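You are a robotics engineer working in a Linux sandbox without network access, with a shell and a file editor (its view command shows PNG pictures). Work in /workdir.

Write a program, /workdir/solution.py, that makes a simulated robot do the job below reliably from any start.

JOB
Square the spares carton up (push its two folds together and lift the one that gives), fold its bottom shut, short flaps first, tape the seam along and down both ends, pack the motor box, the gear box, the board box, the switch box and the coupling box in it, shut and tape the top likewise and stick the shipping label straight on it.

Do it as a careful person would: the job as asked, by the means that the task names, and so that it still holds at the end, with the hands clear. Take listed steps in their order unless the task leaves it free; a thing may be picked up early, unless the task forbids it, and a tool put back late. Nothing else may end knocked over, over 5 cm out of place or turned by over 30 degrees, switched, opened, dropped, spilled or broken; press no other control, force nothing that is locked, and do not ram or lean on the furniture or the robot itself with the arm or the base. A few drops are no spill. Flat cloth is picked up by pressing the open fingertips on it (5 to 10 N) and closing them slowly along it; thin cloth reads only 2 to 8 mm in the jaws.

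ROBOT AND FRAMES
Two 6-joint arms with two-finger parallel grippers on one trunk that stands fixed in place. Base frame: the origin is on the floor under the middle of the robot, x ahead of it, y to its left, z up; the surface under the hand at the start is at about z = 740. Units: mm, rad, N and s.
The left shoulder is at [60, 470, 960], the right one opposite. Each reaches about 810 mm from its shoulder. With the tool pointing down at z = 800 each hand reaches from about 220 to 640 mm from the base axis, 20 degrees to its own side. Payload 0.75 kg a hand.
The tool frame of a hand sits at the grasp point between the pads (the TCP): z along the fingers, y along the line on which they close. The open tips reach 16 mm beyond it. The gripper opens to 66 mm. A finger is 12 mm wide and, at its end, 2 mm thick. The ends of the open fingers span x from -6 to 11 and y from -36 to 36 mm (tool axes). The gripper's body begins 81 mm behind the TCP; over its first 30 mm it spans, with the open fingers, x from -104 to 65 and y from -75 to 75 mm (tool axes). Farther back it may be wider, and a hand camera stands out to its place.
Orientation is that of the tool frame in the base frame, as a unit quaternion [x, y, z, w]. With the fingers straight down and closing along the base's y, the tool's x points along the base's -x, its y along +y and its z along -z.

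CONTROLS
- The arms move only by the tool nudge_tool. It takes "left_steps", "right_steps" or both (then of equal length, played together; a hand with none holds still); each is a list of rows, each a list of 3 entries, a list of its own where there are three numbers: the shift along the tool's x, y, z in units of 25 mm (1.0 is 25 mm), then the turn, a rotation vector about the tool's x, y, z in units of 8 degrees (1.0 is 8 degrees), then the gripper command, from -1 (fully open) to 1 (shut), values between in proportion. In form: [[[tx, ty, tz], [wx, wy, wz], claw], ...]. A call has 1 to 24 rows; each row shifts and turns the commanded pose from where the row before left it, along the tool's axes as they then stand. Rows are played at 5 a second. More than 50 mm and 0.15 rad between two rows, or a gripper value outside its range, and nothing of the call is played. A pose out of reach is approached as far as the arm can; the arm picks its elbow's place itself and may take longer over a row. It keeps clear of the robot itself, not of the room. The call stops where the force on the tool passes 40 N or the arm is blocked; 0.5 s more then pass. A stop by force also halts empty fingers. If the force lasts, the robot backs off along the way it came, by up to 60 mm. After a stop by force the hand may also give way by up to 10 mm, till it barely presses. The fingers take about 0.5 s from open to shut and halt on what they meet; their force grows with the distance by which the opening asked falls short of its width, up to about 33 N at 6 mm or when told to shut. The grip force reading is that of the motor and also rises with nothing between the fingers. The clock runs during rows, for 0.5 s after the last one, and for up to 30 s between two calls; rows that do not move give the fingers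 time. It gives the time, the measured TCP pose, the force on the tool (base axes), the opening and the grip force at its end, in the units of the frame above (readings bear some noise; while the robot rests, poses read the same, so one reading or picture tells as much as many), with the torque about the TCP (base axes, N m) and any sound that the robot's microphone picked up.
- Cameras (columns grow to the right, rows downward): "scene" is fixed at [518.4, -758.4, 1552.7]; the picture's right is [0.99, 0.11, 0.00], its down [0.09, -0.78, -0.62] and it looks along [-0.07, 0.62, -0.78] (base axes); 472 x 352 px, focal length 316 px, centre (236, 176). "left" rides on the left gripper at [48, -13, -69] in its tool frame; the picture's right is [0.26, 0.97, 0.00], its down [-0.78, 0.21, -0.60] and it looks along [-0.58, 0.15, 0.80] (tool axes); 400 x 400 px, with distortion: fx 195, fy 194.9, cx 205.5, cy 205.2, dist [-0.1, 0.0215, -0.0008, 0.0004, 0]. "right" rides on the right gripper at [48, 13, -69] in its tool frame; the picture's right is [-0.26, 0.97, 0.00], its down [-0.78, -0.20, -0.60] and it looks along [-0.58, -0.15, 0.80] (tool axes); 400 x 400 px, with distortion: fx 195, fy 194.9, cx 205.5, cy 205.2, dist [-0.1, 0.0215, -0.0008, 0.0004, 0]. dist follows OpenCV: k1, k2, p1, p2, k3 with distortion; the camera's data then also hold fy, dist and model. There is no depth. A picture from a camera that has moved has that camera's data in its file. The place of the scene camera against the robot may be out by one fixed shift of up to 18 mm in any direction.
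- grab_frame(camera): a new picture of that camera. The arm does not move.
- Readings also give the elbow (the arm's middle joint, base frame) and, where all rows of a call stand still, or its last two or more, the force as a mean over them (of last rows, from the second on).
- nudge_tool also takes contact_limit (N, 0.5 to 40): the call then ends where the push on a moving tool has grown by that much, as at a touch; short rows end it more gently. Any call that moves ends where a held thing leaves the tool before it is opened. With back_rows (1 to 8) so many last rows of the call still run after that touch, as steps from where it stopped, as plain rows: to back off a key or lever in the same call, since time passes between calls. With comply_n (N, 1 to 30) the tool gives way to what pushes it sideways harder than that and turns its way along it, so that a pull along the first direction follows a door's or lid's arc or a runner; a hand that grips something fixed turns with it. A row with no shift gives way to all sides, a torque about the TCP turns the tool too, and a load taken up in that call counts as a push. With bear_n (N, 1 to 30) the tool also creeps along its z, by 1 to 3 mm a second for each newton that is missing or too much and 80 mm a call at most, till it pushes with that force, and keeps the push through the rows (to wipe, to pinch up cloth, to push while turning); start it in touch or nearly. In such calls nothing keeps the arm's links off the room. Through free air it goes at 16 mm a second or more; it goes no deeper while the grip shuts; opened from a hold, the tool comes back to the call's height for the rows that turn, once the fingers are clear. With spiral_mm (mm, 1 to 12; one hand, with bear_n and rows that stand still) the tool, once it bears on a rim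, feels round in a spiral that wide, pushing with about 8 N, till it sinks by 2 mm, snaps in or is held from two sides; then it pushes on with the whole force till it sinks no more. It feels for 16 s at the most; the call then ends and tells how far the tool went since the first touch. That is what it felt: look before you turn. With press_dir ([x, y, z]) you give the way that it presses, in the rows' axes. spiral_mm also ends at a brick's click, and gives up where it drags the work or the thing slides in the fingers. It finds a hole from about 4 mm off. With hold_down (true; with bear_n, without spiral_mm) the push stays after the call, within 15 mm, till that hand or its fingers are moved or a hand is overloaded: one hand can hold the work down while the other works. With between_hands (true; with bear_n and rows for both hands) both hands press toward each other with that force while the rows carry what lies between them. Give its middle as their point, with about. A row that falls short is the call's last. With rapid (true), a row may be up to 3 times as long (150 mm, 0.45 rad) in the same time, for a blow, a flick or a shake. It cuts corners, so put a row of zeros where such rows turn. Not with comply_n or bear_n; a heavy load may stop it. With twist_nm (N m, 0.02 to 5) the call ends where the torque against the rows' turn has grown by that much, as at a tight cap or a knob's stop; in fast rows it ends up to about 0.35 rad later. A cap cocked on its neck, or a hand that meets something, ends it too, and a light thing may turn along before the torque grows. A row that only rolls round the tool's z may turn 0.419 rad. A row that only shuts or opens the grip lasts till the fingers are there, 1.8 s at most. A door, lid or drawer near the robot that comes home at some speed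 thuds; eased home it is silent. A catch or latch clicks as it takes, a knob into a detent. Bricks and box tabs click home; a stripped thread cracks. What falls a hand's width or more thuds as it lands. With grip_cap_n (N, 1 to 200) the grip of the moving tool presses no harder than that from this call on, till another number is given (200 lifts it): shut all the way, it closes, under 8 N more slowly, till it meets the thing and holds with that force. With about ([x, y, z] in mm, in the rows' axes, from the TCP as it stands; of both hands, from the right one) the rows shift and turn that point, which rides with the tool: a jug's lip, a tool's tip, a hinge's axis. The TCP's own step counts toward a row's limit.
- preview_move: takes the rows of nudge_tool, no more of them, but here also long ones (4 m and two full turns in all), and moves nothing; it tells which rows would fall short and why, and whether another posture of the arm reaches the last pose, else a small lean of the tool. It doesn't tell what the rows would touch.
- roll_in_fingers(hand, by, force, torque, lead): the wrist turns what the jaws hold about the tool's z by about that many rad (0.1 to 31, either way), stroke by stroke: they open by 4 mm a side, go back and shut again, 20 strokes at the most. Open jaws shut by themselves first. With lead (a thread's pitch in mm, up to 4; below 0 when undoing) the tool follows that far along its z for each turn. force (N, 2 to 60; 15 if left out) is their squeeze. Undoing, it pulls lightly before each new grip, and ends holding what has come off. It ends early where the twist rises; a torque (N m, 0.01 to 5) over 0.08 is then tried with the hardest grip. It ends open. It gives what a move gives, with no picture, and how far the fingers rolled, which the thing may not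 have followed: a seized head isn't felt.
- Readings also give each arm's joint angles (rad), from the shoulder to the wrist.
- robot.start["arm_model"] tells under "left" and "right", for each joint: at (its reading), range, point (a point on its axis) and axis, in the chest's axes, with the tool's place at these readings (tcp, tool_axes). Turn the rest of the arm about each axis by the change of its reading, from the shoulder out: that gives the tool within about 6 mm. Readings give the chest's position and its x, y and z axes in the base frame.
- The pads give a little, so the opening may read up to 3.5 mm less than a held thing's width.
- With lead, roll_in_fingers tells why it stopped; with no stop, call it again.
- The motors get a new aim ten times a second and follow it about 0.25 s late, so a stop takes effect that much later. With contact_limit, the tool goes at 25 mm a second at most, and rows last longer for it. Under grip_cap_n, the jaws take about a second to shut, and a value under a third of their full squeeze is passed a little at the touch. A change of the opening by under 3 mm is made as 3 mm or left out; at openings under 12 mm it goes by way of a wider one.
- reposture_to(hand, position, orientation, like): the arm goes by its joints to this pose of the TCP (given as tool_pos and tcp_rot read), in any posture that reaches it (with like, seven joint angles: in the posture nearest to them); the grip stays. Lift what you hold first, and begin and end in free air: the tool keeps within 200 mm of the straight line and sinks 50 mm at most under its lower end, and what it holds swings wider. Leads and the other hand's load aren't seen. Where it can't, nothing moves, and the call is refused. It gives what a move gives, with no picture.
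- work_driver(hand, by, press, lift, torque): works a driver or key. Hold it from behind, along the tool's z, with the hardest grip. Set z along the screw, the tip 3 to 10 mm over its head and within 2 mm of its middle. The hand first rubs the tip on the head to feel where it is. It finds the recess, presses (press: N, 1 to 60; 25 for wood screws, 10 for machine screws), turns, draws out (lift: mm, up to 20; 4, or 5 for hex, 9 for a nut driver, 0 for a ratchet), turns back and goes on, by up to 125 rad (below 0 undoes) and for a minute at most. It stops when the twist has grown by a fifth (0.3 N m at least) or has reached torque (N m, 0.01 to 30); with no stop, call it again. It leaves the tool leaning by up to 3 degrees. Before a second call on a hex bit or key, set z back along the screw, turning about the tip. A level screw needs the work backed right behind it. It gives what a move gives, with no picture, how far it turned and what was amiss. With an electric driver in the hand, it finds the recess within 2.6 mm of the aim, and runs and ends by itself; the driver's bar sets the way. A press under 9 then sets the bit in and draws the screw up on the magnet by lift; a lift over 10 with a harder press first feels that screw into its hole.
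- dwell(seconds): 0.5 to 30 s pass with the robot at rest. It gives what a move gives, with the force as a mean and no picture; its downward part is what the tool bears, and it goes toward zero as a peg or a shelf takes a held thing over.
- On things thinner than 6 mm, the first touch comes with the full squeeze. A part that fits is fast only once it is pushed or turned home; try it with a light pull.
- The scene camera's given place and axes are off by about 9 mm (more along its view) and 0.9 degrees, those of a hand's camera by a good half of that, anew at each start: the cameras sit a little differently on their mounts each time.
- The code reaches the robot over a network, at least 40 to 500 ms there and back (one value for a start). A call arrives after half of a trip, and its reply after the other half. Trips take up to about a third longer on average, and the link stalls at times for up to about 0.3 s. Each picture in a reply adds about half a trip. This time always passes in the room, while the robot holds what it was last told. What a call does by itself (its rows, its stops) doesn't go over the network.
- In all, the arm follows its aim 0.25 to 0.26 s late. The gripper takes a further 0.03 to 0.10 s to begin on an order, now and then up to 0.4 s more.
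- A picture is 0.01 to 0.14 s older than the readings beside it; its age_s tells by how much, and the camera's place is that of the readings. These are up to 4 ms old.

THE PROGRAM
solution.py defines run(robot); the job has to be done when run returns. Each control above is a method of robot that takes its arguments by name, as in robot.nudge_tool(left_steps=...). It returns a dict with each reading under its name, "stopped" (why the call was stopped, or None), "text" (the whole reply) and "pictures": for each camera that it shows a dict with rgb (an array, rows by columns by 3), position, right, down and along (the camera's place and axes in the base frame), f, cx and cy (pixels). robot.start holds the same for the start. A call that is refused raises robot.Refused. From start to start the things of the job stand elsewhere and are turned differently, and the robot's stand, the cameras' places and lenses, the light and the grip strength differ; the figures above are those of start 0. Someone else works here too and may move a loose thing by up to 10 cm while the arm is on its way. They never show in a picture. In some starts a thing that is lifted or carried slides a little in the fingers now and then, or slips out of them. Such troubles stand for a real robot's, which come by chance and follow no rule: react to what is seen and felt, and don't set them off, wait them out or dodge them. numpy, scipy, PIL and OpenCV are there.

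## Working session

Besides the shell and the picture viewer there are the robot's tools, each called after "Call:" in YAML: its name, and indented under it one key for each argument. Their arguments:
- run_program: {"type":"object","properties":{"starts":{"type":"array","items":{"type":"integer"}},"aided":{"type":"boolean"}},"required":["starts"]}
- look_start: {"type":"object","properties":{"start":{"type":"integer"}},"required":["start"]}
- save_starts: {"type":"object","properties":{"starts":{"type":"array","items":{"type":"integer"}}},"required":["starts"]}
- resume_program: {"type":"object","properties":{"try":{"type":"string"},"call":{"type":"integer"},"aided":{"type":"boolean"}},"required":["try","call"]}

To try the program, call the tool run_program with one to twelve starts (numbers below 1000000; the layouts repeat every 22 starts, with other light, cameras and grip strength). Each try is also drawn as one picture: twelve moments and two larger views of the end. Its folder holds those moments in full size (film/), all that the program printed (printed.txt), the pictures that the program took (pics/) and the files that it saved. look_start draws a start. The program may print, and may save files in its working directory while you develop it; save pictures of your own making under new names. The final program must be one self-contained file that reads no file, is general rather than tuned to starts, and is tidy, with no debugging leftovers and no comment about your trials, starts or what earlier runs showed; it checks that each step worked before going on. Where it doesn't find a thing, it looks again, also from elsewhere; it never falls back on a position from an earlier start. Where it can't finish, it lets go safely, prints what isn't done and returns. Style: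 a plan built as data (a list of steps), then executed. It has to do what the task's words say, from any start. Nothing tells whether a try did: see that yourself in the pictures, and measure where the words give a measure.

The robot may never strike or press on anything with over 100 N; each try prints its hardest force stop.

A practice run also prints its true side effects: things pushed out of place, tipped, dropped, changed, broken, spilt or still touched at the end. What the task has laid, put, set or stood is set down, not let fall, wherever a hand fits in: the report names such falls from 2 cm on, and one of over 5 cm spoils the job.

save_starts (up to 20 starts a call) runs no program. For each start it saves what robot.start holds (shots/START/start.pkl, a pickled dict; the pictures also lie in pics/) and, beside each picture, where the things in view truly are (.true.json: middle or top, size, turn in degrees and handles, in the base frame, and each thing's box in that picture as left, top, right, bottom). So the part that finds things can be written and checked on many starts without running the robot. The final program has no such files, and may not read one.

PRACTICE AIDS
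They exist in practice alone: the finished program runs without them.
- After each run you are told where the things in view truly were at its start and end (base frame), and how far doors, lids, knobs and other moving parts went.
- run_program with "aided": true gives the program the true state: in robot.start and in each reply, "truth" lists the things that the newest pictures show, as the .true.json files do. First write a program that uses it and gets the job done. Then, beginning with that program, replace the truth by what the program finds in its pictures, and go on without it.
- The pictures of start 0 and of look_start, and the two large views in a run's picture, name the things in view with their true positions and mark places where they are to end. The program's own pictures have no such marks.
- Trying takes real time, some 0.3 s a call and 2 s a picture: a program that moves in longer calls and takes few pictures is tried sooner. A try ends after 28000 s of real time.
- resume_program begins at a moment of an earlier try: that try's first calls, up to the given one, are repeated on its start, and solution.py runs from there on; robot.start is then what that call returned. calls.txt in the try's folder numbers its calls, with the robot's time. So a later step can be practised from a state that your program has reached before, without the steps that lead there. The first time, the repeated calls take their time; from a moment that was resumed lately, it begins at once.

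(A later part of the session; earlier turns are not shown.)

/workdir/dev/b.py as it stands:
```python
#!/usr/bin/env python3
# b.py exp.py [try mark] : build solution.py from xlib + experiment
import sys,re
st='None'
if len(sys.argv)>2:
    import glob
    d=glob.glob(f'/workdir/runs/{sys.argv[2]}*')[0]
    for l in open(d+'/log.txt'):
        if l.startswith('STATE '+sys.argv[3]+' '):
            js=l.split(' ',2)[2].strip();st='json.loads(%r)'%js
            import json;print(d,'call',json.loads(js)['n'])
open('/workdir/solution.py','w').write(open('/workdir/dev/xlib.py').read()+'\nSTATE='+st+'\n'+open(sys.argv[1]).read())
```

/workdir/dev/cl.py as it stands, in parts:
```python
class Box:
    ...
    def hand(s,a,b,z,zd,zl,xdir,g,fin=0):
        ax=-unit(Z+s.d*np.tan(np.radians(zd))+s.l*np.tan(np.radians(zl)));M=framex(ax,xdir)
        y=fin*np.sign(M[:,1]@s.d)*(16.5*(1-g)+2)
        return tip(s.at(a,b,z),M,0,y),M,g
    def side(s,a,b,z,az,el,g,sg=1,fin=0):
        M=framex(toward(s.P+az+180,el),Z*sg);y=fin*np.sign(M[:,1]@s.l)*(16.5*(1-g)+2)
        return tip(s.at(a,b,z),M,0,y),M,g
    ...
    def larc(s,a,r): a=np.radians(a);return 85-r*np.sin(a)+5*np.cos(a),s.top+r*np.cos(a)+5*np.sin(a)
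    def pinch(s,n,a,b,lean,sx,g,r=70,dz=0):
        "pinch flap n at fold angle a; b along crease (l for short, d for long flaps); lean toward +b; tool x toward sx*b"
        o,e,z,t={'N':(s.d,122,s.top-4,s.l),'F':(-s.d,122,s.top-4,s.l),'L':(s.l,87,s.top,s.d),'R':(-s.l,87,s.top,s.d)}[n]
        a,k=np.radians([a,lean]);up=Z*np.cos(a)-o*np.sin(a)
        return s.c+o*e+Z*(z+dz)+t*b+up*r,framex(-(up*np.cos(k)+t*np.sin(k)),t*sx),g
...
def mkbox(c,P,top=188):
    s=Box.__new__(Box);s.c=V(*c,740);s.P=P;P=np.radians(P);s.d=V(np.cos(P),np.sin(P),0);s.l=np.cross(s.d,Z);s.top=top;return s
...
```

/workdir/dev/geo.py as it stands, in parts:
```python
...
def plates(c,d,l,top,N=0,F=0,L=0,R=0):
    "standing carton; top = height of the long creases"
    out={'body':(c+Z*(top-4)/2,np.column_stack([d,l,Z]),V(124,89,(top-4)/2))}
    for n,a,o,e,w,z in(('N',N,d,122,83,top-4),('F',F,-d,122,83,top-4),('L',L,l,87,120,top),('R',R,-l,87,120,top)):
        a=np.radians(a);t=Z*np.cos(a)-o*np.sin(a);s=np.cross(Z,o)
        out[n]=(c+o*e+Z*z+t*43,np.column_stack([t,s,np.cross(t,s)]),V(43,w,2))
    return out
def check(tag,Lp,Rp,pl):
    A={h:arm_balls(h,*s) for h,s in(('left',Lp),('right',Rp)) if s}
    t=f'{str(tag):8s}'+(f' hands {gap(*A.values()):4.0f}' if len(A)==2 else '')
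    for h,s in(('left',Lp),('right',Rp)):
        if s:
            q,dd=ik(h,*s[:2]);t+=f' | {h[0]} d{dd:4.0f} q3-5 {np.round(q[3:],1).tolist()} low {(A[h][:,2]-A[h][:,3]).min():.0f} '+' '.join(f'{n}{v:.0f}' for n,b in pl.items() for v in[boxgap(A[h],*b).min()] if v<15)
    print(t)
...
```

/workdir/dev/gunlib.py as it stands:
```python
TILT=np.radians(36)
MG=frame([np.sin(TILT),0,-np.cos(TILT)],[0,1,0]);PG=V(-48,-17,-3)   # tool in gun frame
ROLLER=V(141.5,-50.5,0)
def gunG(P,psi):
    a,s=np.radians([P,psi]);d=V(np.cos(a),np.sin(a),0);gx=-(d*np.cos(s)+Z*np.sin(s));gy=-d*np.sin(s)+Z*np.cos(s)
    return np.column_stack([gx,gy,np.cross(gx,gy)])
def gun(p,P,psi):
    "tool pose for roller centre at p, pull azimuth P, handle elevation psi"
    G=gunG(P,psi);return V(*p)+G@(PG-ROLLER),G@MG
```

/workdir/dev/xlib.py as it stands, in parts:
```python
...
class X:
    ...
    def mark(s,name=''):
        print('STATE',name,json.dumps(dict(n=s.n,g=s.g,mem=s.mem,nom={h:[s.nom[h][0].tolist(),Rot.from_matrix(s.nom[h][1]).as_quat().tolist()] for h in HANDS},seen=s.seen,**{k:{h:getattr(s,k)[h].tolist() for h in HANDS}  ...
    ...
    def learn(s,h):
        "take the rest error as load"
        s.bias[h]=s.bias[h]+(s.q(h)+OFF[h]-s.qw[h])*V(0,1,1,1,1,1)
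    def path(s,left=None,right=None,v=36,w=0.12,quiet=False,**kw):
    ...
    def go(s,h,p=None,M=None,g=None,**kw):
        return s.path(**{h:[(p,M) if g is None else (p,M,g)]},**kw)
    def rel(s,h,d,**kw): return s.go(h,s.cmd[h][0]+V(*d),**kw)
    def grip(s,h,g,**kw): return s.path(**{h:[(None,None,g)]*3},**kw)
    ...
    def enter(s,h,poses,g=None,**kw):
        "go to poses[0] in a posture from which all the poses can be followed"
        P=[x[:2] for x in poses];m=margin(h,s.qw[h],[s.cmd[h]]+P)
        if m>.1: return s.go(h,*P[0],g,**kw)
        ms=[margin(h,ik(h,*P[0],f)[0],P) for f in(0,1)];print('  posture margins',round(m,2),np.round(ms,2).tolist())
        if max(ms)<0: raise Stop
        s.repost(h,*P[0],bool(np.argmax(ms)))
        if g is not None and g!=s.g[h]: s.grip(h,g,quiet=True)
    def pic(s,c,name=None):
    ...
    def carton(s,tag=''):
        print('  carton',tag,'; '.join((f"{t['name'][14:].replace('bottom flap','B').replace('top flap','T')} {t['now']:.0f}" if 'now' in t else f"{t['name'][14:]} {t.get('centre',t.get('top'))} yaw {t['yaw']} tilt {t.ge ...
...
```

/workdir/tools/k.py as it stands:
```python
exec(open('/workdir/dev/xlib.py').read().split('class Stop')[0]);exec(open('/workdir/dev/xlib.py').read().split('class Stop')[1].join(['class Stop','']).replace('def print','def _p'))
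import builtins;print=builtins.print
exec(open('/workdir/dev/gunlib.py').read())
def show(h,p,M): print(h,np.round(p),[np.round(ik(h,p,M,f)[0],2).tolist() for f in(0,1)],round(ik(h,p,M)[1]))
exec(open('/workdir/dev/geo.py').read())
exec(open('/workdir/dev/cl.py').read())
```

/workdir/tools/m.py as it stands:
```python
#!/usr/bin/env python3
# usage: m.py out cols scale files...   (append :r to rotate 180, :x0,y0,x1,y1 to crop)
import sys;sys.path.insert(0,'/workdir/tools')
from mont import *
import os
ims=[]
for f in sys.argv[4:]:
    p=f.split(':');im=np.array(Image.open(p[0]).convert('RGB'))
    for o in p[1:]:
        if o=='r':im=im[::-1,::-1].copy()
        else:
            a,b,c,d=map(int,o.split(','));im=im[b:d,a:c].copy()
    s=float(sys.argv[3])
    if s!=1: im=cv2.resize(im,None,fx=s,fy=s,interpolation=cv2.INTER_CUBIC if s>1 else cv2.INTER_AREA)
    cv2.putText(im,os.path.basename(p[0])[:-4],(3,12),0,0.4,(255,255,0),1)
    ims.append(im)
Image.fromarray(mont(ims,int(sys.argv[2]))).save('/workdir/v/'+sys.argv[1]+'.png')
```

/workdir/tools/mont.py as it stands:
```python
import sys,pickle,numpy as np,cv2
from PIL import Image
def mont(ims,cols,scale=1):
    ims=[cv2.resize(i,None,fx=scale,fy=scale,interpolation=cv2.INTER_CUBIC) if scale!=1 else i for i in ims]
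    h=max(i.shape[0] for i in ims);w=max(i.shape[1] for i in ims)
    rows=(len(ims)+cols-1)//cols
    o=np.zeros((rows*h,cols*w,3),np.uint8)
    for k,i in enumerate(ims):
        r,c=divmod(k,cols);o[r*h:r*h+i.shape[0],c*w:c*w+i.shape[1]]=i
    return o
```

```bash
cd /workdir; cat > /tmp/t.py <<'E'
exec(open('tools/k.py').read())
B=mkbox((477,-147),125);d,l=B.d,B.l
def Rf(a,r=66,dz=0):
    b,z=B.larc(a,r);return B.hand(-60,-b,z+dz,-20,-35,-d,1)
R=Rf(90,60)
for a in(0,25,50): check(a,B.pinch('L',a,72,45,1,1),R,plates(B.c,d,l,188,86,78,a,90))
for a,t,gp in((55,50,12),(65,42,30),(75,28,50),(85,12,66),(92,0,66)): check(a,B.upper('L',a,t,66,45,1,gp),R,plates(B.c,d,l,188,86,78,a,90))
check('h',B.side(70,0,192,-25,30,-1,-1),R,plates(B.c,d,l,188,86,78,90,90))
E
python3 /tmp/t.py
cat dev/cl.py > dev/e21.py; cat >> dev/e21.py <<'E'
def main(x):
    x.pic('scene');B=Box(x);d,l=B.d,B.l;h='left'
    def Rf(a,r=66,dz=0):
        b,z=B.larc(a,r);return B.hand(-60,-b,z+dz,-20,-35,-d,1)
    R=[Rf(a) for a in(-20,0,15,30,45,60,75)]+[Rf(90,62,-6)]
    x.rel('right',[0,0,20]);x.enter('right',[(R[0][0]+Z*70,R[0][1])]+R,g=1);x.go('right',*R[0])
    st=[B.pinch('L',a,72,45,1,1,dz=dz) for a,dz in((0,0),(0,-10),(15,-10),(30,-10),(50,-8))]
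    U=[B.upper('L',a,t,66,45,1,gp,dz=dz) for a,t,gp,dz in((55,50,12,-4),(65,42,30,-6),(75,28,50,-8),(85,12,66,-8),(90,0,66,-10))]
    p,M,g=st[0];x.enter(h,[(p-M[:,2]*60,M)]+st+U,g=-1);x.go(h,p,M,v=15);x.grip(h,1);x.go(h,*st[1],v=6);x.pic('scene');x.carton('held')
    for i,s in enumerate(R[1:]):
        x.go('right',*s,v=8);x.pic('scene',f'r{i}');x.carton(i)
    x.mark('r')
    for i,s in enumerate(st[2:]+U):
        x.go(h,*s,v=6,w=.06);x.pic('scene',f'l{i}');x.carton(i)
    x.mark('l')
E
python3 dev/b.py dev/e21.py 046 n
```

```text
0        hands  156 | l d 566 q3-5 [-0.1, 0.7, 0.2] low 963 L-3 | r d 420 q3-5 [0.7, 0.7, -2.4] low 930 body6 F-4 R0
25       hands  110 | l d 555 q3-5 [0.5, 0.7, -0.1] low 963 L-3 | r d 420 q3-5 [0.7, 0.7, -2.4] low 930 body6 F-4 R0
50       hands   59 | l d 548 q3-5 [1.2, 0.8, -0.4] low 948 L-3 | r d 420 q3-5 [0.7, 0.7, -2.4] low 930 body6 F-4 R0
55       hands   62 | l d 542 q3-5 [1.2, 0.8, -0.5] low 939 L-1 | r d 420 q3-5 [0.7, 0.7, -2.4] low 930 body6 F-4 R0
65       hands   63 | l d 542 q3-5 [1.1, 0.7, -0.5] low 928 body4 N-2 L-2 R1 | r d 420 q3-5 [0.7, 0.7, -2.4] low 930 body6 F-4 R0
75       hands   69 | l d 542 q3-5 [0.8, 0.6, -0.4] low 915 body-9 N-6 L-3 R-7 | r d 420 q3-5 [0.7, 0.7, -2.4] low 930 body6 F-4 R0
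85       hands   82 | l d 541 q3-5 [0.4, 0.6, -0.3] low 916 body-8 N-6 L-4 R-7 | r d 420 q3-5 [0.7, 0.7, -2.4] low 930 body6 F-4 R0
92       hands  100 | l d 540 q3-5 [0.0, 0.5, -0.1] low 923 body-1 N-3 L-4 R-3 | r d 420 q3-5 [0.7, 0.7, -2.4] low 930 body6 F-4 R0
h        hands  121 | l d 516 q3-5 [-1.2, 0.5, 1.5] low 921 body1 N-4 L-4 R-4 | r d 420 q3-5 [0.7, 0.7, -2.4] low 930 body6 F-4 R0
/workdir/runs/046_start1 call 140
```

```bash
cd /workdir; sed -i 's/((55,50,12,-4),(65,42,30,-6),(75,28,50,-8),(85,12,66,-8),(90,0,66,-10))/((53,48,14,-2),(58,35,40,-2),(64,18,66,-2),(75,5,66,-4),(90,0,66,-10))/' dev/e21.py; python3 dev/b.py dev/e21.py 046 n
```

```text
/workdir/runs/046_start1 call 140
```

Call:
resume_program:
  try: "046_start1"
  call: 140
  aided: true

```text
start 1: the program ran to its end; ended at 210 s after 39 calls; force stops 0; side effects: sc carton is still touched; sc carton back bottom is still touched; picture: runs/047_start1/film.png
truly, at the start (base frame, mm): motor box middle [375.0, 85.0, 763.0], turned -87.0 degrees; spares carton inside top [445.0, -125.0, 828.0], turned -90.0 degrees; gear box middle [424.0, 287.0, 756.0], turned 179.0 degrees; board box middle [484.0, 161.0, 751.0], turned 162.0 degrees; switch box middle [553.0, 245.0, 753.0], turned -156.0 degrees; coupling box middle [508.0, 78.0, 755.0], turned 30.0 degrees; shipping label middle [645.0, 175.0, 815.0], turned -90.0 degrees; spares carton left bottom flap middle [400.0, -90.0, 749.0], turned to 0.0 degrees (shut 90.0, open 0.0); spares carton front bottom flap middle [396.0, -125.0, 742.0], turned to 0.0 degrees (shut 90.0, open 0.0); spares carton left wall middle [490.0, -90.0, 749.0], turned to 2.0 degrees (shut 90.0, open 0.0); spares carton back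 bottom flap middle [396.0, -295.0, 752.0], turned to 0.0 degrees (shut 90.0, open 0.0); spares carton right bottom flap middle [400.0, -330.0, 745.0], turned to -0.0 degrees (shut 90.0, open 0.0); spares carton back wall middle [490.0, -295.0, 752.0], turned to 178.0 degrees (shut 90.0, open 0.0); spares carton left top flap middle [580.0, -90.0, 749.0], turned to 0.0 degrees (shut 90.0, open 0.0); spares carton front top flap middle [584.0, -125.0, 742.0], turned to 0.0 degrees (shut 90.0, open 0.0); spares carton right wall middle [490.0, -330.0, 745.0], turned to 2.0 degrees (shut 90.0, open 0.0)
truly, at the end (base frame, mm): spares carton middle [499.0, -210.0, 880.0], turned -19.0 degrees; gear box middle [424.0, 287.0, 756.0], turned 179.0 degrees; switch box middle [553.0, 245.0, 753.0], turned -156.0 degrees; shipping label middle [645.0, 175.0, 815.0], turned -90.0 degrees; spares carton left bottom flap middle [452.0, -101.0, 925.0], turned to 89.5 degrees (shut 90.0, open 0.0); spares carton front bottom flap middle [497.0, -208.0, 974.0], turned to 1.2 degrees (shut 90.0, open 0.0); spares carton back bottom flap middle [539.0, -86.0, 934.0], turned to 85.0 degrees (shut 90.0, open 0.0); spares carton right bottom flap middle [600.0, -154.0, 930.0], turned to 89.4 degrees (shut 90.0, open 0.0); spares carton front top flap middle [502.0, -211.0, 786.0], turned to -0.1 degrees (shut 90.0, open 0.0); spares carton right wall middle [642.0, -168.0, 884.0], turned to 90.6 degrees (shut 90.0, open 0.0); spares carton left top flap middle [415.0, -89.0, 786.0], turned to 0.4 degrees (shut 90.0, open 0.0); spares carton right top flap middle [645.0, -169.0, 794.0], turned to -0.0 degrees (shut 90.0, open 0.0); red tape gun middle [524.0, -546.0, 769.0], turned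 10.0 degrees; label feeder middle [671.0, 175.0, 777.0], turned -90.0 degrees; leaflet middle [899.0, -210.0, 873.0], turned -90.0 degrees
truly, parts that move: spares carton left bottom flap turns from 90 (shut) to 0 (open) degrees: 0 at the start, -1.2 to 154.7 on the way, 89.5 at the end; spares carton front bottom flap turns from 90 (shut) to 0 (open) degrees: 0 at the start, 0 to 11.9 on the way, 1.2 at the end; spares carton left wall turns from 90 (shut) to 0 (open) degrees: 2 at the start, 2 to 92.1 on the way, 87.7 at the end; spares carton back bottom flap turns from 90 (shut) to 0 (open) degrees: 0 at the start, -0.4 to 85 on the way, 85 at the end; spares carton right bottom flap turns from 90 (shut) to 0 (open) degrees: -0 at the start, -0 to 89.4 on the way, 89.4 at the end; spares carton back wall turns from 90 (shut) to 0 (open) degrees: 178 at the start, 87.9 to 178 on the way, 89.4 at the end; spares carton left top flap turns from 90 (shut) to 0 (open) degrees: 0 at the start, 0 to 0.4 on the way, 0.4 at the end; spares carton front top flap turns from 90 (shut) to 0 (open) degrees: 0 at the start, -4.6 to 2.1 on the way, -0.1 at the end
```

```bash
cd /workdir; dev/p 047 200;cd runs/047*; python3 ../../tools/m.py a 4 1.6 $(for i in r0 r2 r4 r6 l1 l3 l5 l7; do echo $i.png:110,30,330,230; done)
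```

```text
/workdir/runs/047_start1
  box [ 479.  -148.5  740. ] 124.5
#142 r at [ 423.   -72.1 1059.5] e [ 0.5  0.  10. ] r [ 1.  -0.6 -0.1] F [ -9.  -10.6  -5.8] g 65.7 
#143 r at [ 414.8 -271.4 1074.3] e [-0.9 -1.2  3.4] r [ 0.9 -0.7 -0.2] F [8.3 4.1 3. ] g 0.0 
#144 r at [ 415.1 -271.7 1005.5] e [-0.6 -1.5  4.7] r [ 0.7 -0.7  0.1] F [0.2 1.2 4.4] g 0.0 
#145 l at [ 483.5   -6.3 1034.6] e [-2.5 -1.4 -5.8] r [ 0.5  0.7 -0.2] F [-10.2  11.3  -4.9] g 66.0 
#146 l at [510.2 -37.9 989.9] e [ 0.2  2.  -8.1] r [0.8 0.7 0.1] F [-12.6  14.6  -4.1] g 66.0 
#147 l at [510.9 -38.6 990.6] e [ 0.9  1.3 -7.4] r [0.6 0.6 0.2] F [-10.2  11.9   0.2] g 2.4 
#148 l at [512.1 -39.5 990.3] e [2.1 0.4 2.3] r [-0.   0.1  0.1] F [ 2.6 -2.5 10.8] g 2.4 
  carton held  [406.0, -195.0, 876.0] yaw -56.0 tilt 90; back wall 92; left B 86; right B 77; right wall 88
#150 r at [ 434.1 -259.  1011.6] e [ 0.  -1.4  5. ] r [ 0.6 -0.9 -0.1] F [-8.4 -4.2  0.4] g 0.0 
  carton 0  [407.0, -195.0, 879.0] yaw -56.0 tilt 91; back wall 92; front B 3; left B 86; right B 77; right wall 88
#152 r at [ 448.4 -249.7 1011.6] e [ 0.1 -1.8  6. ] r [ 0.5 -0.8 -0.2] F [-8.7 -6.4  0.4] g 0.0 
  carton 1  [415.0, -193.0, 884.0] yaw -55.0 tilt 93; back B 3; back T 2; back wall 92; front B 7; left B 86; right B 78; right wall 88
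#154 r at [ 462.7 -242.3 1006.5] e [ 0.9 -3.7  6.3] r [ 0.4 -0.7 -0.1] F [-11.1  -6.9  -1.2] g 0.0 
  carton 2  [429.0, -194.0, 887.0] yaw -52.0 tilt 94; back B 5; back T 4; back wall 91; front B 10; left B 86; right B 78; right wall 89
#156 r at [ 475.3 -234.6 1000.1] e [ 1.5 -4.2  9.3] r [ 0.4 -0.8 -0.3] F [-12.1  -8.3   1. ] g 0.0 
  carton 3  [442.0, -194.0, 889.0] yaw -50.0 tilt 95; back B 6; back T 6; back wall 91; front B 11; left B 86; right B 78; right wall 89
#158 r at [ 485.4 -229.5  986.8] e [ 2.1 -5.6  9. ] r [ 0.5 -0.8 -0.5] F [-13.3  -7.8   3.4] g 0.0 
  carton 4  [455.0, -190.0, 889.0] yaw -48.0 tilt 95; back B 8; back T 11; back wall 91; front B 12; left B 86; right B 78; right wall 89
#160 r at [ 492.8 -226.7  971.6] e [ 3.1 -7.2  9.2] r [ 0.4 -0.6 -0.6] F [-15.4 -11.4   4.7] g 0.0 
  carton 5  [465.0, -186.0, 890.0] yaw -47.0 tilt 96; back B 10; back T 14; back wall 90; front B 8; left B 86; right B 78; right wall 90
#162 r at [ 491.2 -226.2  957.5] e [ 1.9 -6.4 17.9] r [ 1.1 -1.4 -0.4] F [-11.1 -11.6  19.2] g 0.0 
  carton 6  [467.0, -186.0, 891.0] yaw -47.0 tilt 97; back B 10; back T 14; back wall 90; front B 2; left B 86; right B 78; right wall 90
#164 l at [528.2 -21.3 987.7] e [33.1 28.9  2.1] r [-0.4  0.2  4.2] F [18.2 -9.5  3. ] g 3.5 
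  carton 0  [473.0, -187.0, 877.0] yaw -45.0 tilt 90; back B 15; back T 3; back wall 89; left B 86; right B 78; right wall 91
#166 l at [520.6 -25.4 984.7] e [39.5 34.3  6.1] r [-0.8  0.4  5.2] F [-0.1 14.9  7.6] g 4.7 
  carton 1  [473.0, -188.0, 877.0] yaw -45.0 tilt 90; back B 20; back T 2; back wall 89; left B 86; right B 78; right wall 91
#168 l at [513.9 -31.8 983.8] e [48.1 38.4 18.8] r [-2.8 -0.2  6.4] F [ 7.3  6.6 14.8] g 12.3 
  carton 2  [475.0, -188.0, 876.0] yaw -44.0 tilt 87; back B 24; back T 2; back wall 88; front T -5; left B 87; right B 80; right wall 92
#170 l at [489.  -44.6 975.5] e [28.7 22.9 11.8] r [-1.2 -0.2  3.6] F [ 9.4 -5.2  4. ] g 15.5 
  carton 3  [487.0, -207.0, 876.0] yaw -29.0 tilt 90; back B 25; back wall 88; front T 2; left B 88; right B 81; right wall 92
#172 l at [473.4 -58.4 974.3] e [23.6 16.3 19.1] r [-1.  -1.1  2.7] F [-1.4  8.5  3.9] g 41.6 
  carton 4  [502.0, -214.0, 876.0] yaw -20.0 tilt 90; back B 24; back wall 89; left B 86; right B 81; right wall 91
#174 l at [465.7 -66.8 977.8] e [28.3 16.4 24.9] r [-1.4 -2.   2.2] F [-1.9  9.5  4.8] g 66.0 
  carton 5  [502.0, -214.0, 876.0] yaw -20.0 tilt 90; back B 24; back wall 89; left B 86; right B 81; right wall 91
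#176 l at [467.3 -67.6 983.3] e [32.4 17.4 34.5] r [-2.  -3.   2.3] F [ 6.8 -2.6 12. ] g 66.0 
  carton 6  [502.0, -214.0, 876.0] yaw -20.0 tilt 90; back B 27; back wall 89; left B 87; right B 82; right wall 91
#178 l at [455.8 -78.  946. ] e [22.2  7.9 14.7] r [-1.  -1.8  1.3] F [ 5.6 -2.5 10.2] g 66.0 
  carton 7  [499.0, -210.0, 880.0] yaw -19.0 tilt 90; back B 85; back T 2; back wall 89; left B 90; right B 89; right wall 91
```

View /workdir/v/a.png

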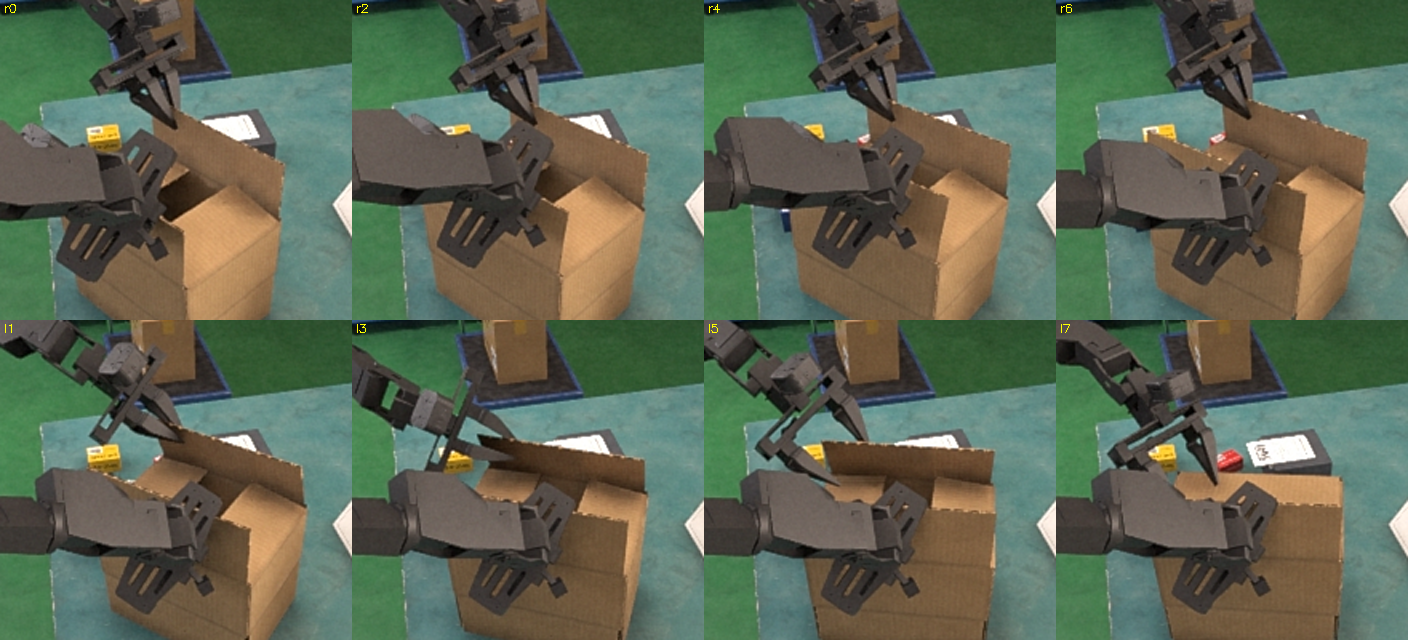

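```bash
cd /workdir
cat dev/cl.py > dev/e22.py; cat >> dev/e22.py <<'E'
def longflap(x,B,n):
    h='left'
    st=[B.pinch(n,a,72,45,1,1,dz=dz) for a,dz in((0,4),(0,-8),(15,-10),(30,-10),(50,-8))]
    U=[B.upper(n,a,t,66,45,1,gp,dz=dz) for a,t,gp,dz in((53,48,14,-4),(58,35,40,-4),(64,18,66,-4),(75,5,66,-6),(90,0,66,-10))]
    p,M,g=st[0];x.enter(h,[(p-M[:,2]*60,M)]+st+U,g=-1);x.go(h,p,M,v=15);x.grip(h,1)
    for i,s in enumerate(st[1:]+U):
        x.go(h,*s,v=6,w=.06);x.pic('scene',f'{n}{i}');x.carton(i)
def main(x):
    x.pic('scene');B=Box(x);d,l=B.d,B.l;h='right'
    S=lambda z,gap:B.straddle('F',3,z,gap,-15,-1)
    x.go(h,*S(110,66));x.go(h,*S(40,66),v=12);x.learn(h)
    x.path(right=[S(0,66),S(-48,66)],v=8);x.path(right=[S(-48,46)]*2+[S(-48,30)]*3,v=8);x.pic('scene');x.carton('sq')
    x.r.dwell(seconds=5);x.n+=1
    x.path(right=[S(-48,66)]*3+[S(-20,66),S(20,66),S(110,66)],v=12);x.pic('scene');x.carton('rel');B=Box(x)
    R=lambda z:B.hand(-60,-35,z,-20,-35,-d,1)
    x.go(h,R(330)[0]-l*60-d*40,R(330)[1],1);x.bias[h]*=0;x.mark('short')
    longflap(x,B,'R');B=Box(x)
    x.go(h,*R(260));x.go(h,*R(200),v=15);x.go(h,*R(180),v=6);x.rel('left',[0,0,120]);x.pic('scene');x.carton('r');B=Box(x);x.mark('r')
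    longflap(x,B,'L');x.rel(h,[0,0,80]);x.pic('scene','z');x.carton();x.mark('l')
E
python3 dev/b.py dev/e22.py 046 n
```

```text
/workdir/runs/046_start1 call 140
```

Call:
resume_program:
  try: "046_start1"
  call: 140
  aided: true

```text
start 1: the program ran to its end; ended at 245 s after 59 calls; force stops 0; side effects: sc carton back bottom is still touched; sc carton front bottom is still touched; picture: runs/048_start1/film.png
truly, at the start (base frame, mm): motor box middle [375.0, 85.0, 763.0], turned -87.0 degrees; spares carton inside top [445.0, -125.0, 828.0], turned -90.0 degrees; gear box middle [424.0, 287.0, 756.0], turned 179.0 degrees; board box middle [484.0, 161.0, 751.0], turned 162.0 degrees; switch box middle [553.0, 245.0, 753.0], turned -156.0 degrees; coupling box middle [508.0, 78.0, 755.0], turned 30.0 degrees; shipping label middle [645.0, 175.0, 815.0], turned -90.0 degrees; spares carton left bottom flap middle [400.0, -90.0, 749.0], turned to 0.0 degrees (shut 90.0, open 0.0); spares carton front bottom flap middle [396.0, -125.0, 742.0], turned to 0.0 degrees (shut 90.0, open 0.0); spares carton left wall middle [490.0, -90.0, 749.0], turned to 2.0 degrees (shut 90.0, open 0.0); spares carton back bottom flap middle [396.0, -295.0, 752.0], turned to 0.0 degrees (shut 90.0, open 0.0); spares carton right bottom flap middle [400.0, -330.0, 745.0], turned to -0.0 degrees (shut 90.0, open 0.0); spares carton back wall middle [490.0, -295.0, 752.0], turned to 178.0 degrees (shut 90.0, open 0.0); spares carton left top flap middle [580.0, -90.0, 749.0], turned to 0.0 degrees (shut 90.0, open 0.0); spares carton front top flap middle [584.0, -125.0, 742.0], turned to 0.0 degrees (shut 90.0, open 0.0); spares carton right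 wall middle [490.0, -330.0, 745.0], turned to 2.0 degrees (shut 90.0, open 0.0)
truly, at the end (base frame, mm): spares carton middle [402.0, -204.0, 876.0], turned -57.0 degrees; motor box middle [375.0, 85.0, 763.0], turned -87.0 degrees; spares carton inside top [475.0, -157.0, 921.0], turned -57.0 degrees; switch box middle [553.0, 245.0, 753.0], turned -156.0 degrees; coupling box middle [511.0, 82.0, 755.0], turned 20.0 degrees; shipping label middle [645.0, 175.0, 815.0], turned -90.0 degrees; spares carton left bottom flap middle [432.0, -88.0, 923.0], turned to 89.7 degrees (shut 90.0, open 0.0); spares carton back bottom flap middle [510.0, -130.0, 927.0], turned to 89.7 degrees (shut 90.0, open 0.0); spares carton left wall middle [408.0, -53.0, 876.0], turned to 91.3 degrees (shut 90.0, open 0.0); spares carton front bottom flap middle [438.0, -180.0, 927.0], turned to 89.9 degrees (shut 90.0, open 0.0); spares carton right bottom flap middle [516.0, -222.0, 923.0], turned to 89.7 degrees (shut 90.0, open 0.0); spares carton back wall middle [546.0, -106.0, 876.0], turned to 88.7 degrees (shut 90.0, open 0.0); spares carton right wall middle [540.0, -257.0, 876.0], turned to 91.3 degrees (shut 90.0, open 0.0); spares carton left top flap middle [408.0, -53.0, 786.0], turned to -0.0 degrees (shut 90.0, open 0.0); spares carton back top flap middle [542.0, -109.0, 783.0], turned to 5.2 degrees (shut 90.0, open 0.0); spares carton front top flap middle [404.0, -203.0, 783.0], turned to 2.8 degrees (shut 90.0, open 0.0)
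truly, parts that move: spares carton left bottom flap turns from 90 (shut) to 0 (open) degrees: 0 at the start, 0 to 90 on the way, 89.7 at the end; spares carton front bottom flap turns from 90 (shut) to 0 (open) degrees: 0 at the start, 0 to 90.3 on the way, 89.9 at the end; spares carton left wall turns from 90 (shut) to 0 (open) degrees: 2 at the start, 2 to 91.5 on the way, 91.3 at the end; spares carton back bottom flap turns from 90 (shut) to 0 (open) degrees: 0 at the start, -0.2 to 89.7 on the way, 89.7 at the end; spares carton right bottom flap turns from 90 (shut) to 0 (open) degrees: -0 at the start, -0 to 150.9 on the way, 89.7 at the end; spares carton back wall turns from 90 (shut) to 0 (open) degrees: 178 at the start, 88.5 to 178 on the way, 88.7 at the end; spares carton left top flap turns from 90 (shut) to 0 (open) degrees: 0 at the start, 0 to 0 on the way, -0 at the end; spares carton front top flap turns from 90 (shut) to 0 (open) degrees: 0 at the start, -3.9 to 2.8 on the way, 2.8 at the end
```

```bash
cd /workdir; dev/p 048 200;cd runs/048*; python3 ../../tools/m.py a 4 1.6 $(for i in R0 R3 R6 R8 L0 L3 L6 z; do echo $i.png:110,30,330,230; done)
```

```text
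/workdir/runs/048_start1
  box [ 479.  -148.5  740. ] 124.5
#142 r at [ 531.8 -228.6 1058.9] e [ 1.2 -2.8  9.4] r [ 1.  -0.6 -0.2] F [-11.9  -5.8  -5.7] g 65.7 
#143 r at [ 532.4 -228.6  985.5] e [ 1.7 -2.8  6. ] r [ 0.9 -0.6 -0.5] F [0.2 0.1 4.2] g 65.7 
#144 r at [ 533.9 -228.2  894.8] e [ 3.2 -2.4  3.3] r [ 0.3  0.  -0.7] F [0.2 0.9 5.8] g 65.7 
#145 r at [ 543.9 -238.2  895.5] e [3.  2.4 4. ] r [0.4 0.  0.3] F [-11.1  -4.5   2.3] g 30.4 
  carton sq  [406.0, -203.0, 877.0] yaw -52.0 tilt 90; back wall 92; left B 86; right B 151; right wall 88
#148 r at [ 532.  -225.6 1051.2] e [1.4 0.2 1.7] r [-0.3 -0.2 -0.2] F [-12.3  -7.4  -5.2] g 66.0 
  carton rel  [407.0, -205.0, 876.0] yaw -52.0 tilt 90; back wall 92; left B 86; left wall 88; right B 95; right wall 88
  box [ 478.  -154.5  740. ] 127.9
#150 r at [ 455.6 -303.  1081.5] e [-0.6 -3.7 -1.1] r [ 0.3  0.2 -0.1] F [9.2 2.3 1.6] g 0.0 
#151 l at [ 334.5 -120.8 1038.5] e [-4.6 -3.3 -5.9] r [ 0.5  0.7 -0.5] F [-4.9 16.  -4.5] g 66.0 
#152 l at [ 365.2 -150.8  997.2] e [ 0.1  0.2 -4.8] r [ 0.4  0.6 -0.2] F [-7.9 20.4 -3.7] g 66.0 
#153 l at [ 365.3 -151.2  996.2] e [ 0.2 -0.1 -5.8] r [ 0.5  0.8 -0.1] F [-9.  20.5 -0.4] g 2.4 
#154 l at [ 365.7 -152.2  995.9] e [ 0.6 -1.2  5.9] r [-0.6  0.1  0.2] F [  2.  -10.3  12.3] g 2.4 
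  carton 0  [409.0, -205.0, 876.0] yaw -52.0 tilt 90; back wall 92; left B 86; left wall 88; right B 90; right wall 88
#156 l at [ 380.1 -141.3  995.4] e [ 0.7 -1.4  9.8] r [-0.6 -0.7 -0.1] F [  7.4 -16.6   6.5] g 2.5 
  carton 1  [407.0, -206.0, 877.0] yaw -52.0 tilt 90; back wall 92; front B 13; left B 86; left wall 88; right B 90; right wall 88
#158 l at [ 395.3 -129.9  988.8] e [ 2.5 -0.3 10.2] r [-0.6 -1.1 -0.1] F [  9.2 -13.4   4.3] g 2.6 
  carton 2  [406.0, -207.0, 877.0] yaw -53.0 tilt 90; back wall 91; front B 27; left B 86; left wall 89; right B 90; right wall 89
#160 l at [ 413.3 -117.   970.6] e [5.8 1.1 5.6] r [-0.4 -0.5  0.6] F [ 2.  -1.2  8. ] g 2.4 
  carton 3  [403.0, -209.0, 876.0] yaw -54.0 tilt 90; back wall 91; front B 49; front T 2; left B 88; left wall 89; right B 90; right wall 89
#162 l at [ 406.2 -113.5  965.8] e [-0.3 -1.4  4.2] r [-0.7 -0.1 -0.2] F [  9.2 -14.    1. ] g 14.8 
  carton 4  [405.0, -202.0, 877.0] yaw -54.0 tilt 90; back wall 91; front B 41; left B 88; left wall 89; right B 90; right wall 89
#164 l at [ 410.  -110.8  961.6] e [-6.6 -6.4  8.4] r [-1.  -0.1 -0.8] F [ 2.2 -2.5 -2. ] g 40.3 
  carton 5  [406.0, -201.0, 876.0] yaw -55.0 tilt 90; back wall 91; front B 35; left B 87; left wall 89; right B 90; right wall 89
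#166 l at [ 418.5 -104.6  963.5] e [-9.9 -9.5 12.6] r [-1.6  0.3 -0.7] F [-1.9  1.9 -1.1] g 66.0 
  carton 6  [410.0, -199.0, 876.0] yaw -55.0 tilt 90; back wall 91; front B 33; left B 87; left wall 89; right B 89; right wall 89
#168 l at [ 417.4 -106.7  964.3] e [-13.5 -13.5  17.4] r [-2.4  0.1 -1. ] F [-2.8  2.1  5.4] g 66.0 
  carton 7  [412.0, -199.0, 876.0] yaw -55.0 tilt 90; back wall 91; front B 38; left B 87; left wall 89; right B 89; right wall 89
#170 l at [ 415.4 -110.8  952.1] e [-16.8 -18.6  20.8] r [-2.8 -0.  -1.4] F [-0.6 -5.1 13.3] g 66.0 
  carton 8  [416.0, -196.0, 876.0] yaw -55.0 tilt 91; back wall 91; front B 43; front T -4; left B 87; left wall 89; right B 89; right wall 89
  box [ 487.5 -146.   740. ] 125.2
#172 r at [ 489.5 -222.  1020. ] e [0.5 2.1 7.4] r [ 0.7 -0.8  0.2] F [-7.9 -4.  -1.6] g 0.0 
#173 r at [ 492.6 -220.8  962.3] e [3.7 3.2 9.8] r [ 1.4 -1.3  0. ] F [ 1.6 -0.3  3.9] g 0.0 
#174 r at [ 491.6 -220.5  945.3] e [ 2.7  3.5 12.8] r [ 1.4 -1.5  0. ] F [ 0.  -1.8  8.1] g 0.0 
#175 l at [ 429.5  -97.7 1043.6] e [-2.6 -5.5 -7.7] r [ 0.5  0.6 -0.4] F [-10.8  16.9  -5.8] g 66.0 
  carton r  [403.0, -203.0, 876.0] yaw -57.0 tilt 90; back wall 88; front B 90; front T 2; left B 90; left wall 92; right B 90; right wall 92
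  box [ 475.  -154.5  740. ] 122.8
#177 l at [ 489.7   -9.  1040.6] e [ 3.5  2.2 -3.8] r [0.5 0.3 0.2] F [ 13.8 -14.2   3.3] g 66.0 
#178 l at [509.  -46.9 993.6] e [-0.2 -0.1 -8.4] r [ 0.6  0.6 -0.1] F [-13.5  15.   -4.4] g 66.0 
#179 l at [509.7 -47.9 995.9] e [ 0.5 -1.  -6.1] r [0.7 0.6 0.1] F [-8.3  9.4 -0.8] g 2.5 
#180 l at [510.6 -47.8 995.5] e [ 1.4 -0.9  5.5] r [-0.2 -0.3  0. ] F [ 3.7 -3.1 12. ] g 2.5 
  carton 0  [403.0, -203.0, 876.0] yaw -57.0 tilt 90; back wall 89; front B 90; front T 2; left B 90; left wall 91; right B 90; right wall 91
#182 l at [497.5 -55.6 993.2] e [3.6 1.1 7.6] r [-1.1  0.4  0.5] F [ 12.3 -15.8   5.1] g 2.6 
  carton 1  [403.0, -203.0, 876.0] yaw -57.0 tilt 90; back B 12; back wall 89; front B 90; front T 2; left B 90; left wall 91; right B 90; right wall 91
#184 l at [480.6 -66.5 984.8] e [ 0.8 -0.7  6.1] r [-1.1  0.2  0.5] F [ 2.5 -4.4  9.2] g 2.6 
  carton 2  [403.0, -203.0, 876.0] yaw -57.0 tilt 90; back B 27; back wall 89; front B 90; left B 90; left wall 91; right B 90; right wall 91
#186 l at [462.2 -77.4 965.8] e [-1.9 -1.5  0.8] r [-0.3  0.4  0.2] F [-2.2  4.4  7.9] g 2.5 
  carton 3  [404.0, -203.0, 876.0] yaw -57.0 tilt 90; back B 48; back wall 89; front B 90; left B 90; left wall 91; right B 90; right wall 91
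#188 l at [464.4 -71.  965.6] e [5.7 2.  4. ] r [-0.1 -0.1  0.5] F [  9.3 -15.7   1.1] g 14.0 
  carton 4  [403.0, -203.0, 876.0] yaw -57.0 tilt 90; back B 41; back wall 89; front B 90; left B 90; left wall 91; right B 90; right wall 91
#190 l at [460.  -74.1 962.1] e [11.9  5.9  9. ] r [-0.3 -0.5  1. ] F [ 1.  -0.1 -0.8] g 40.6 
  carton 5  [403.0, -203.0, 876.0] yaw -57.0 tilt 90; back B 36; back wall 89; front B 90; left B 90; left wall 91; right B 90; right wall 91
#192 l at [451.8 -80.5 964.1] e [16.4  7.6 13.2] r [-0.8 -0.9  1.2] F [-1.3  5.8 -0.3] g 66.0 
  carton 6  [403.0, -203.0, 876.0] yaw -57.0 tilt 90; back B 38; back wall 89; front B 90; left B 90; left wall 91; right B 90; right wall 91
#194 l at [450.2 -82.3 967.7] e [17.5  7.5 20.9] r [-1.3 -1.8  0.9] F [1.9 1.  4.6] g 66.0 
  carton 7  [403.0, -203.0, 876.0] yaw -57.0 tilt 90; back B 47; back wall 89; front B 90; left B 90; left wall 91; right B 90; right wall 91
#196 l at [444.7 -86.6 941.2] e [13.3  3.9  9.9] r [-0.8 -1.3  0.8] F [ 2.7 -2.1  8.8] g 65.7 
  carton 8  [403.0, -203.0, 876.0] yaw -57.0 tilt 90; back B 88; back wall 89; front B 90; left B 90; left wall 91; right B 90; right wall 91
#198 r at [ 489.7 -221.  1022.2] e [0.8 3.  9.6] r [ 0.6 -1.   0.3] F [ 1.2  1.  -5.6] g 0.0 
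  carton   [402.0, -204.0, 876.0] yaw -57.0 tilt 90; back B 90; back T 5; back wall 89; front B 90; left B 90; left wall 91; right B 90; right wall 91
```

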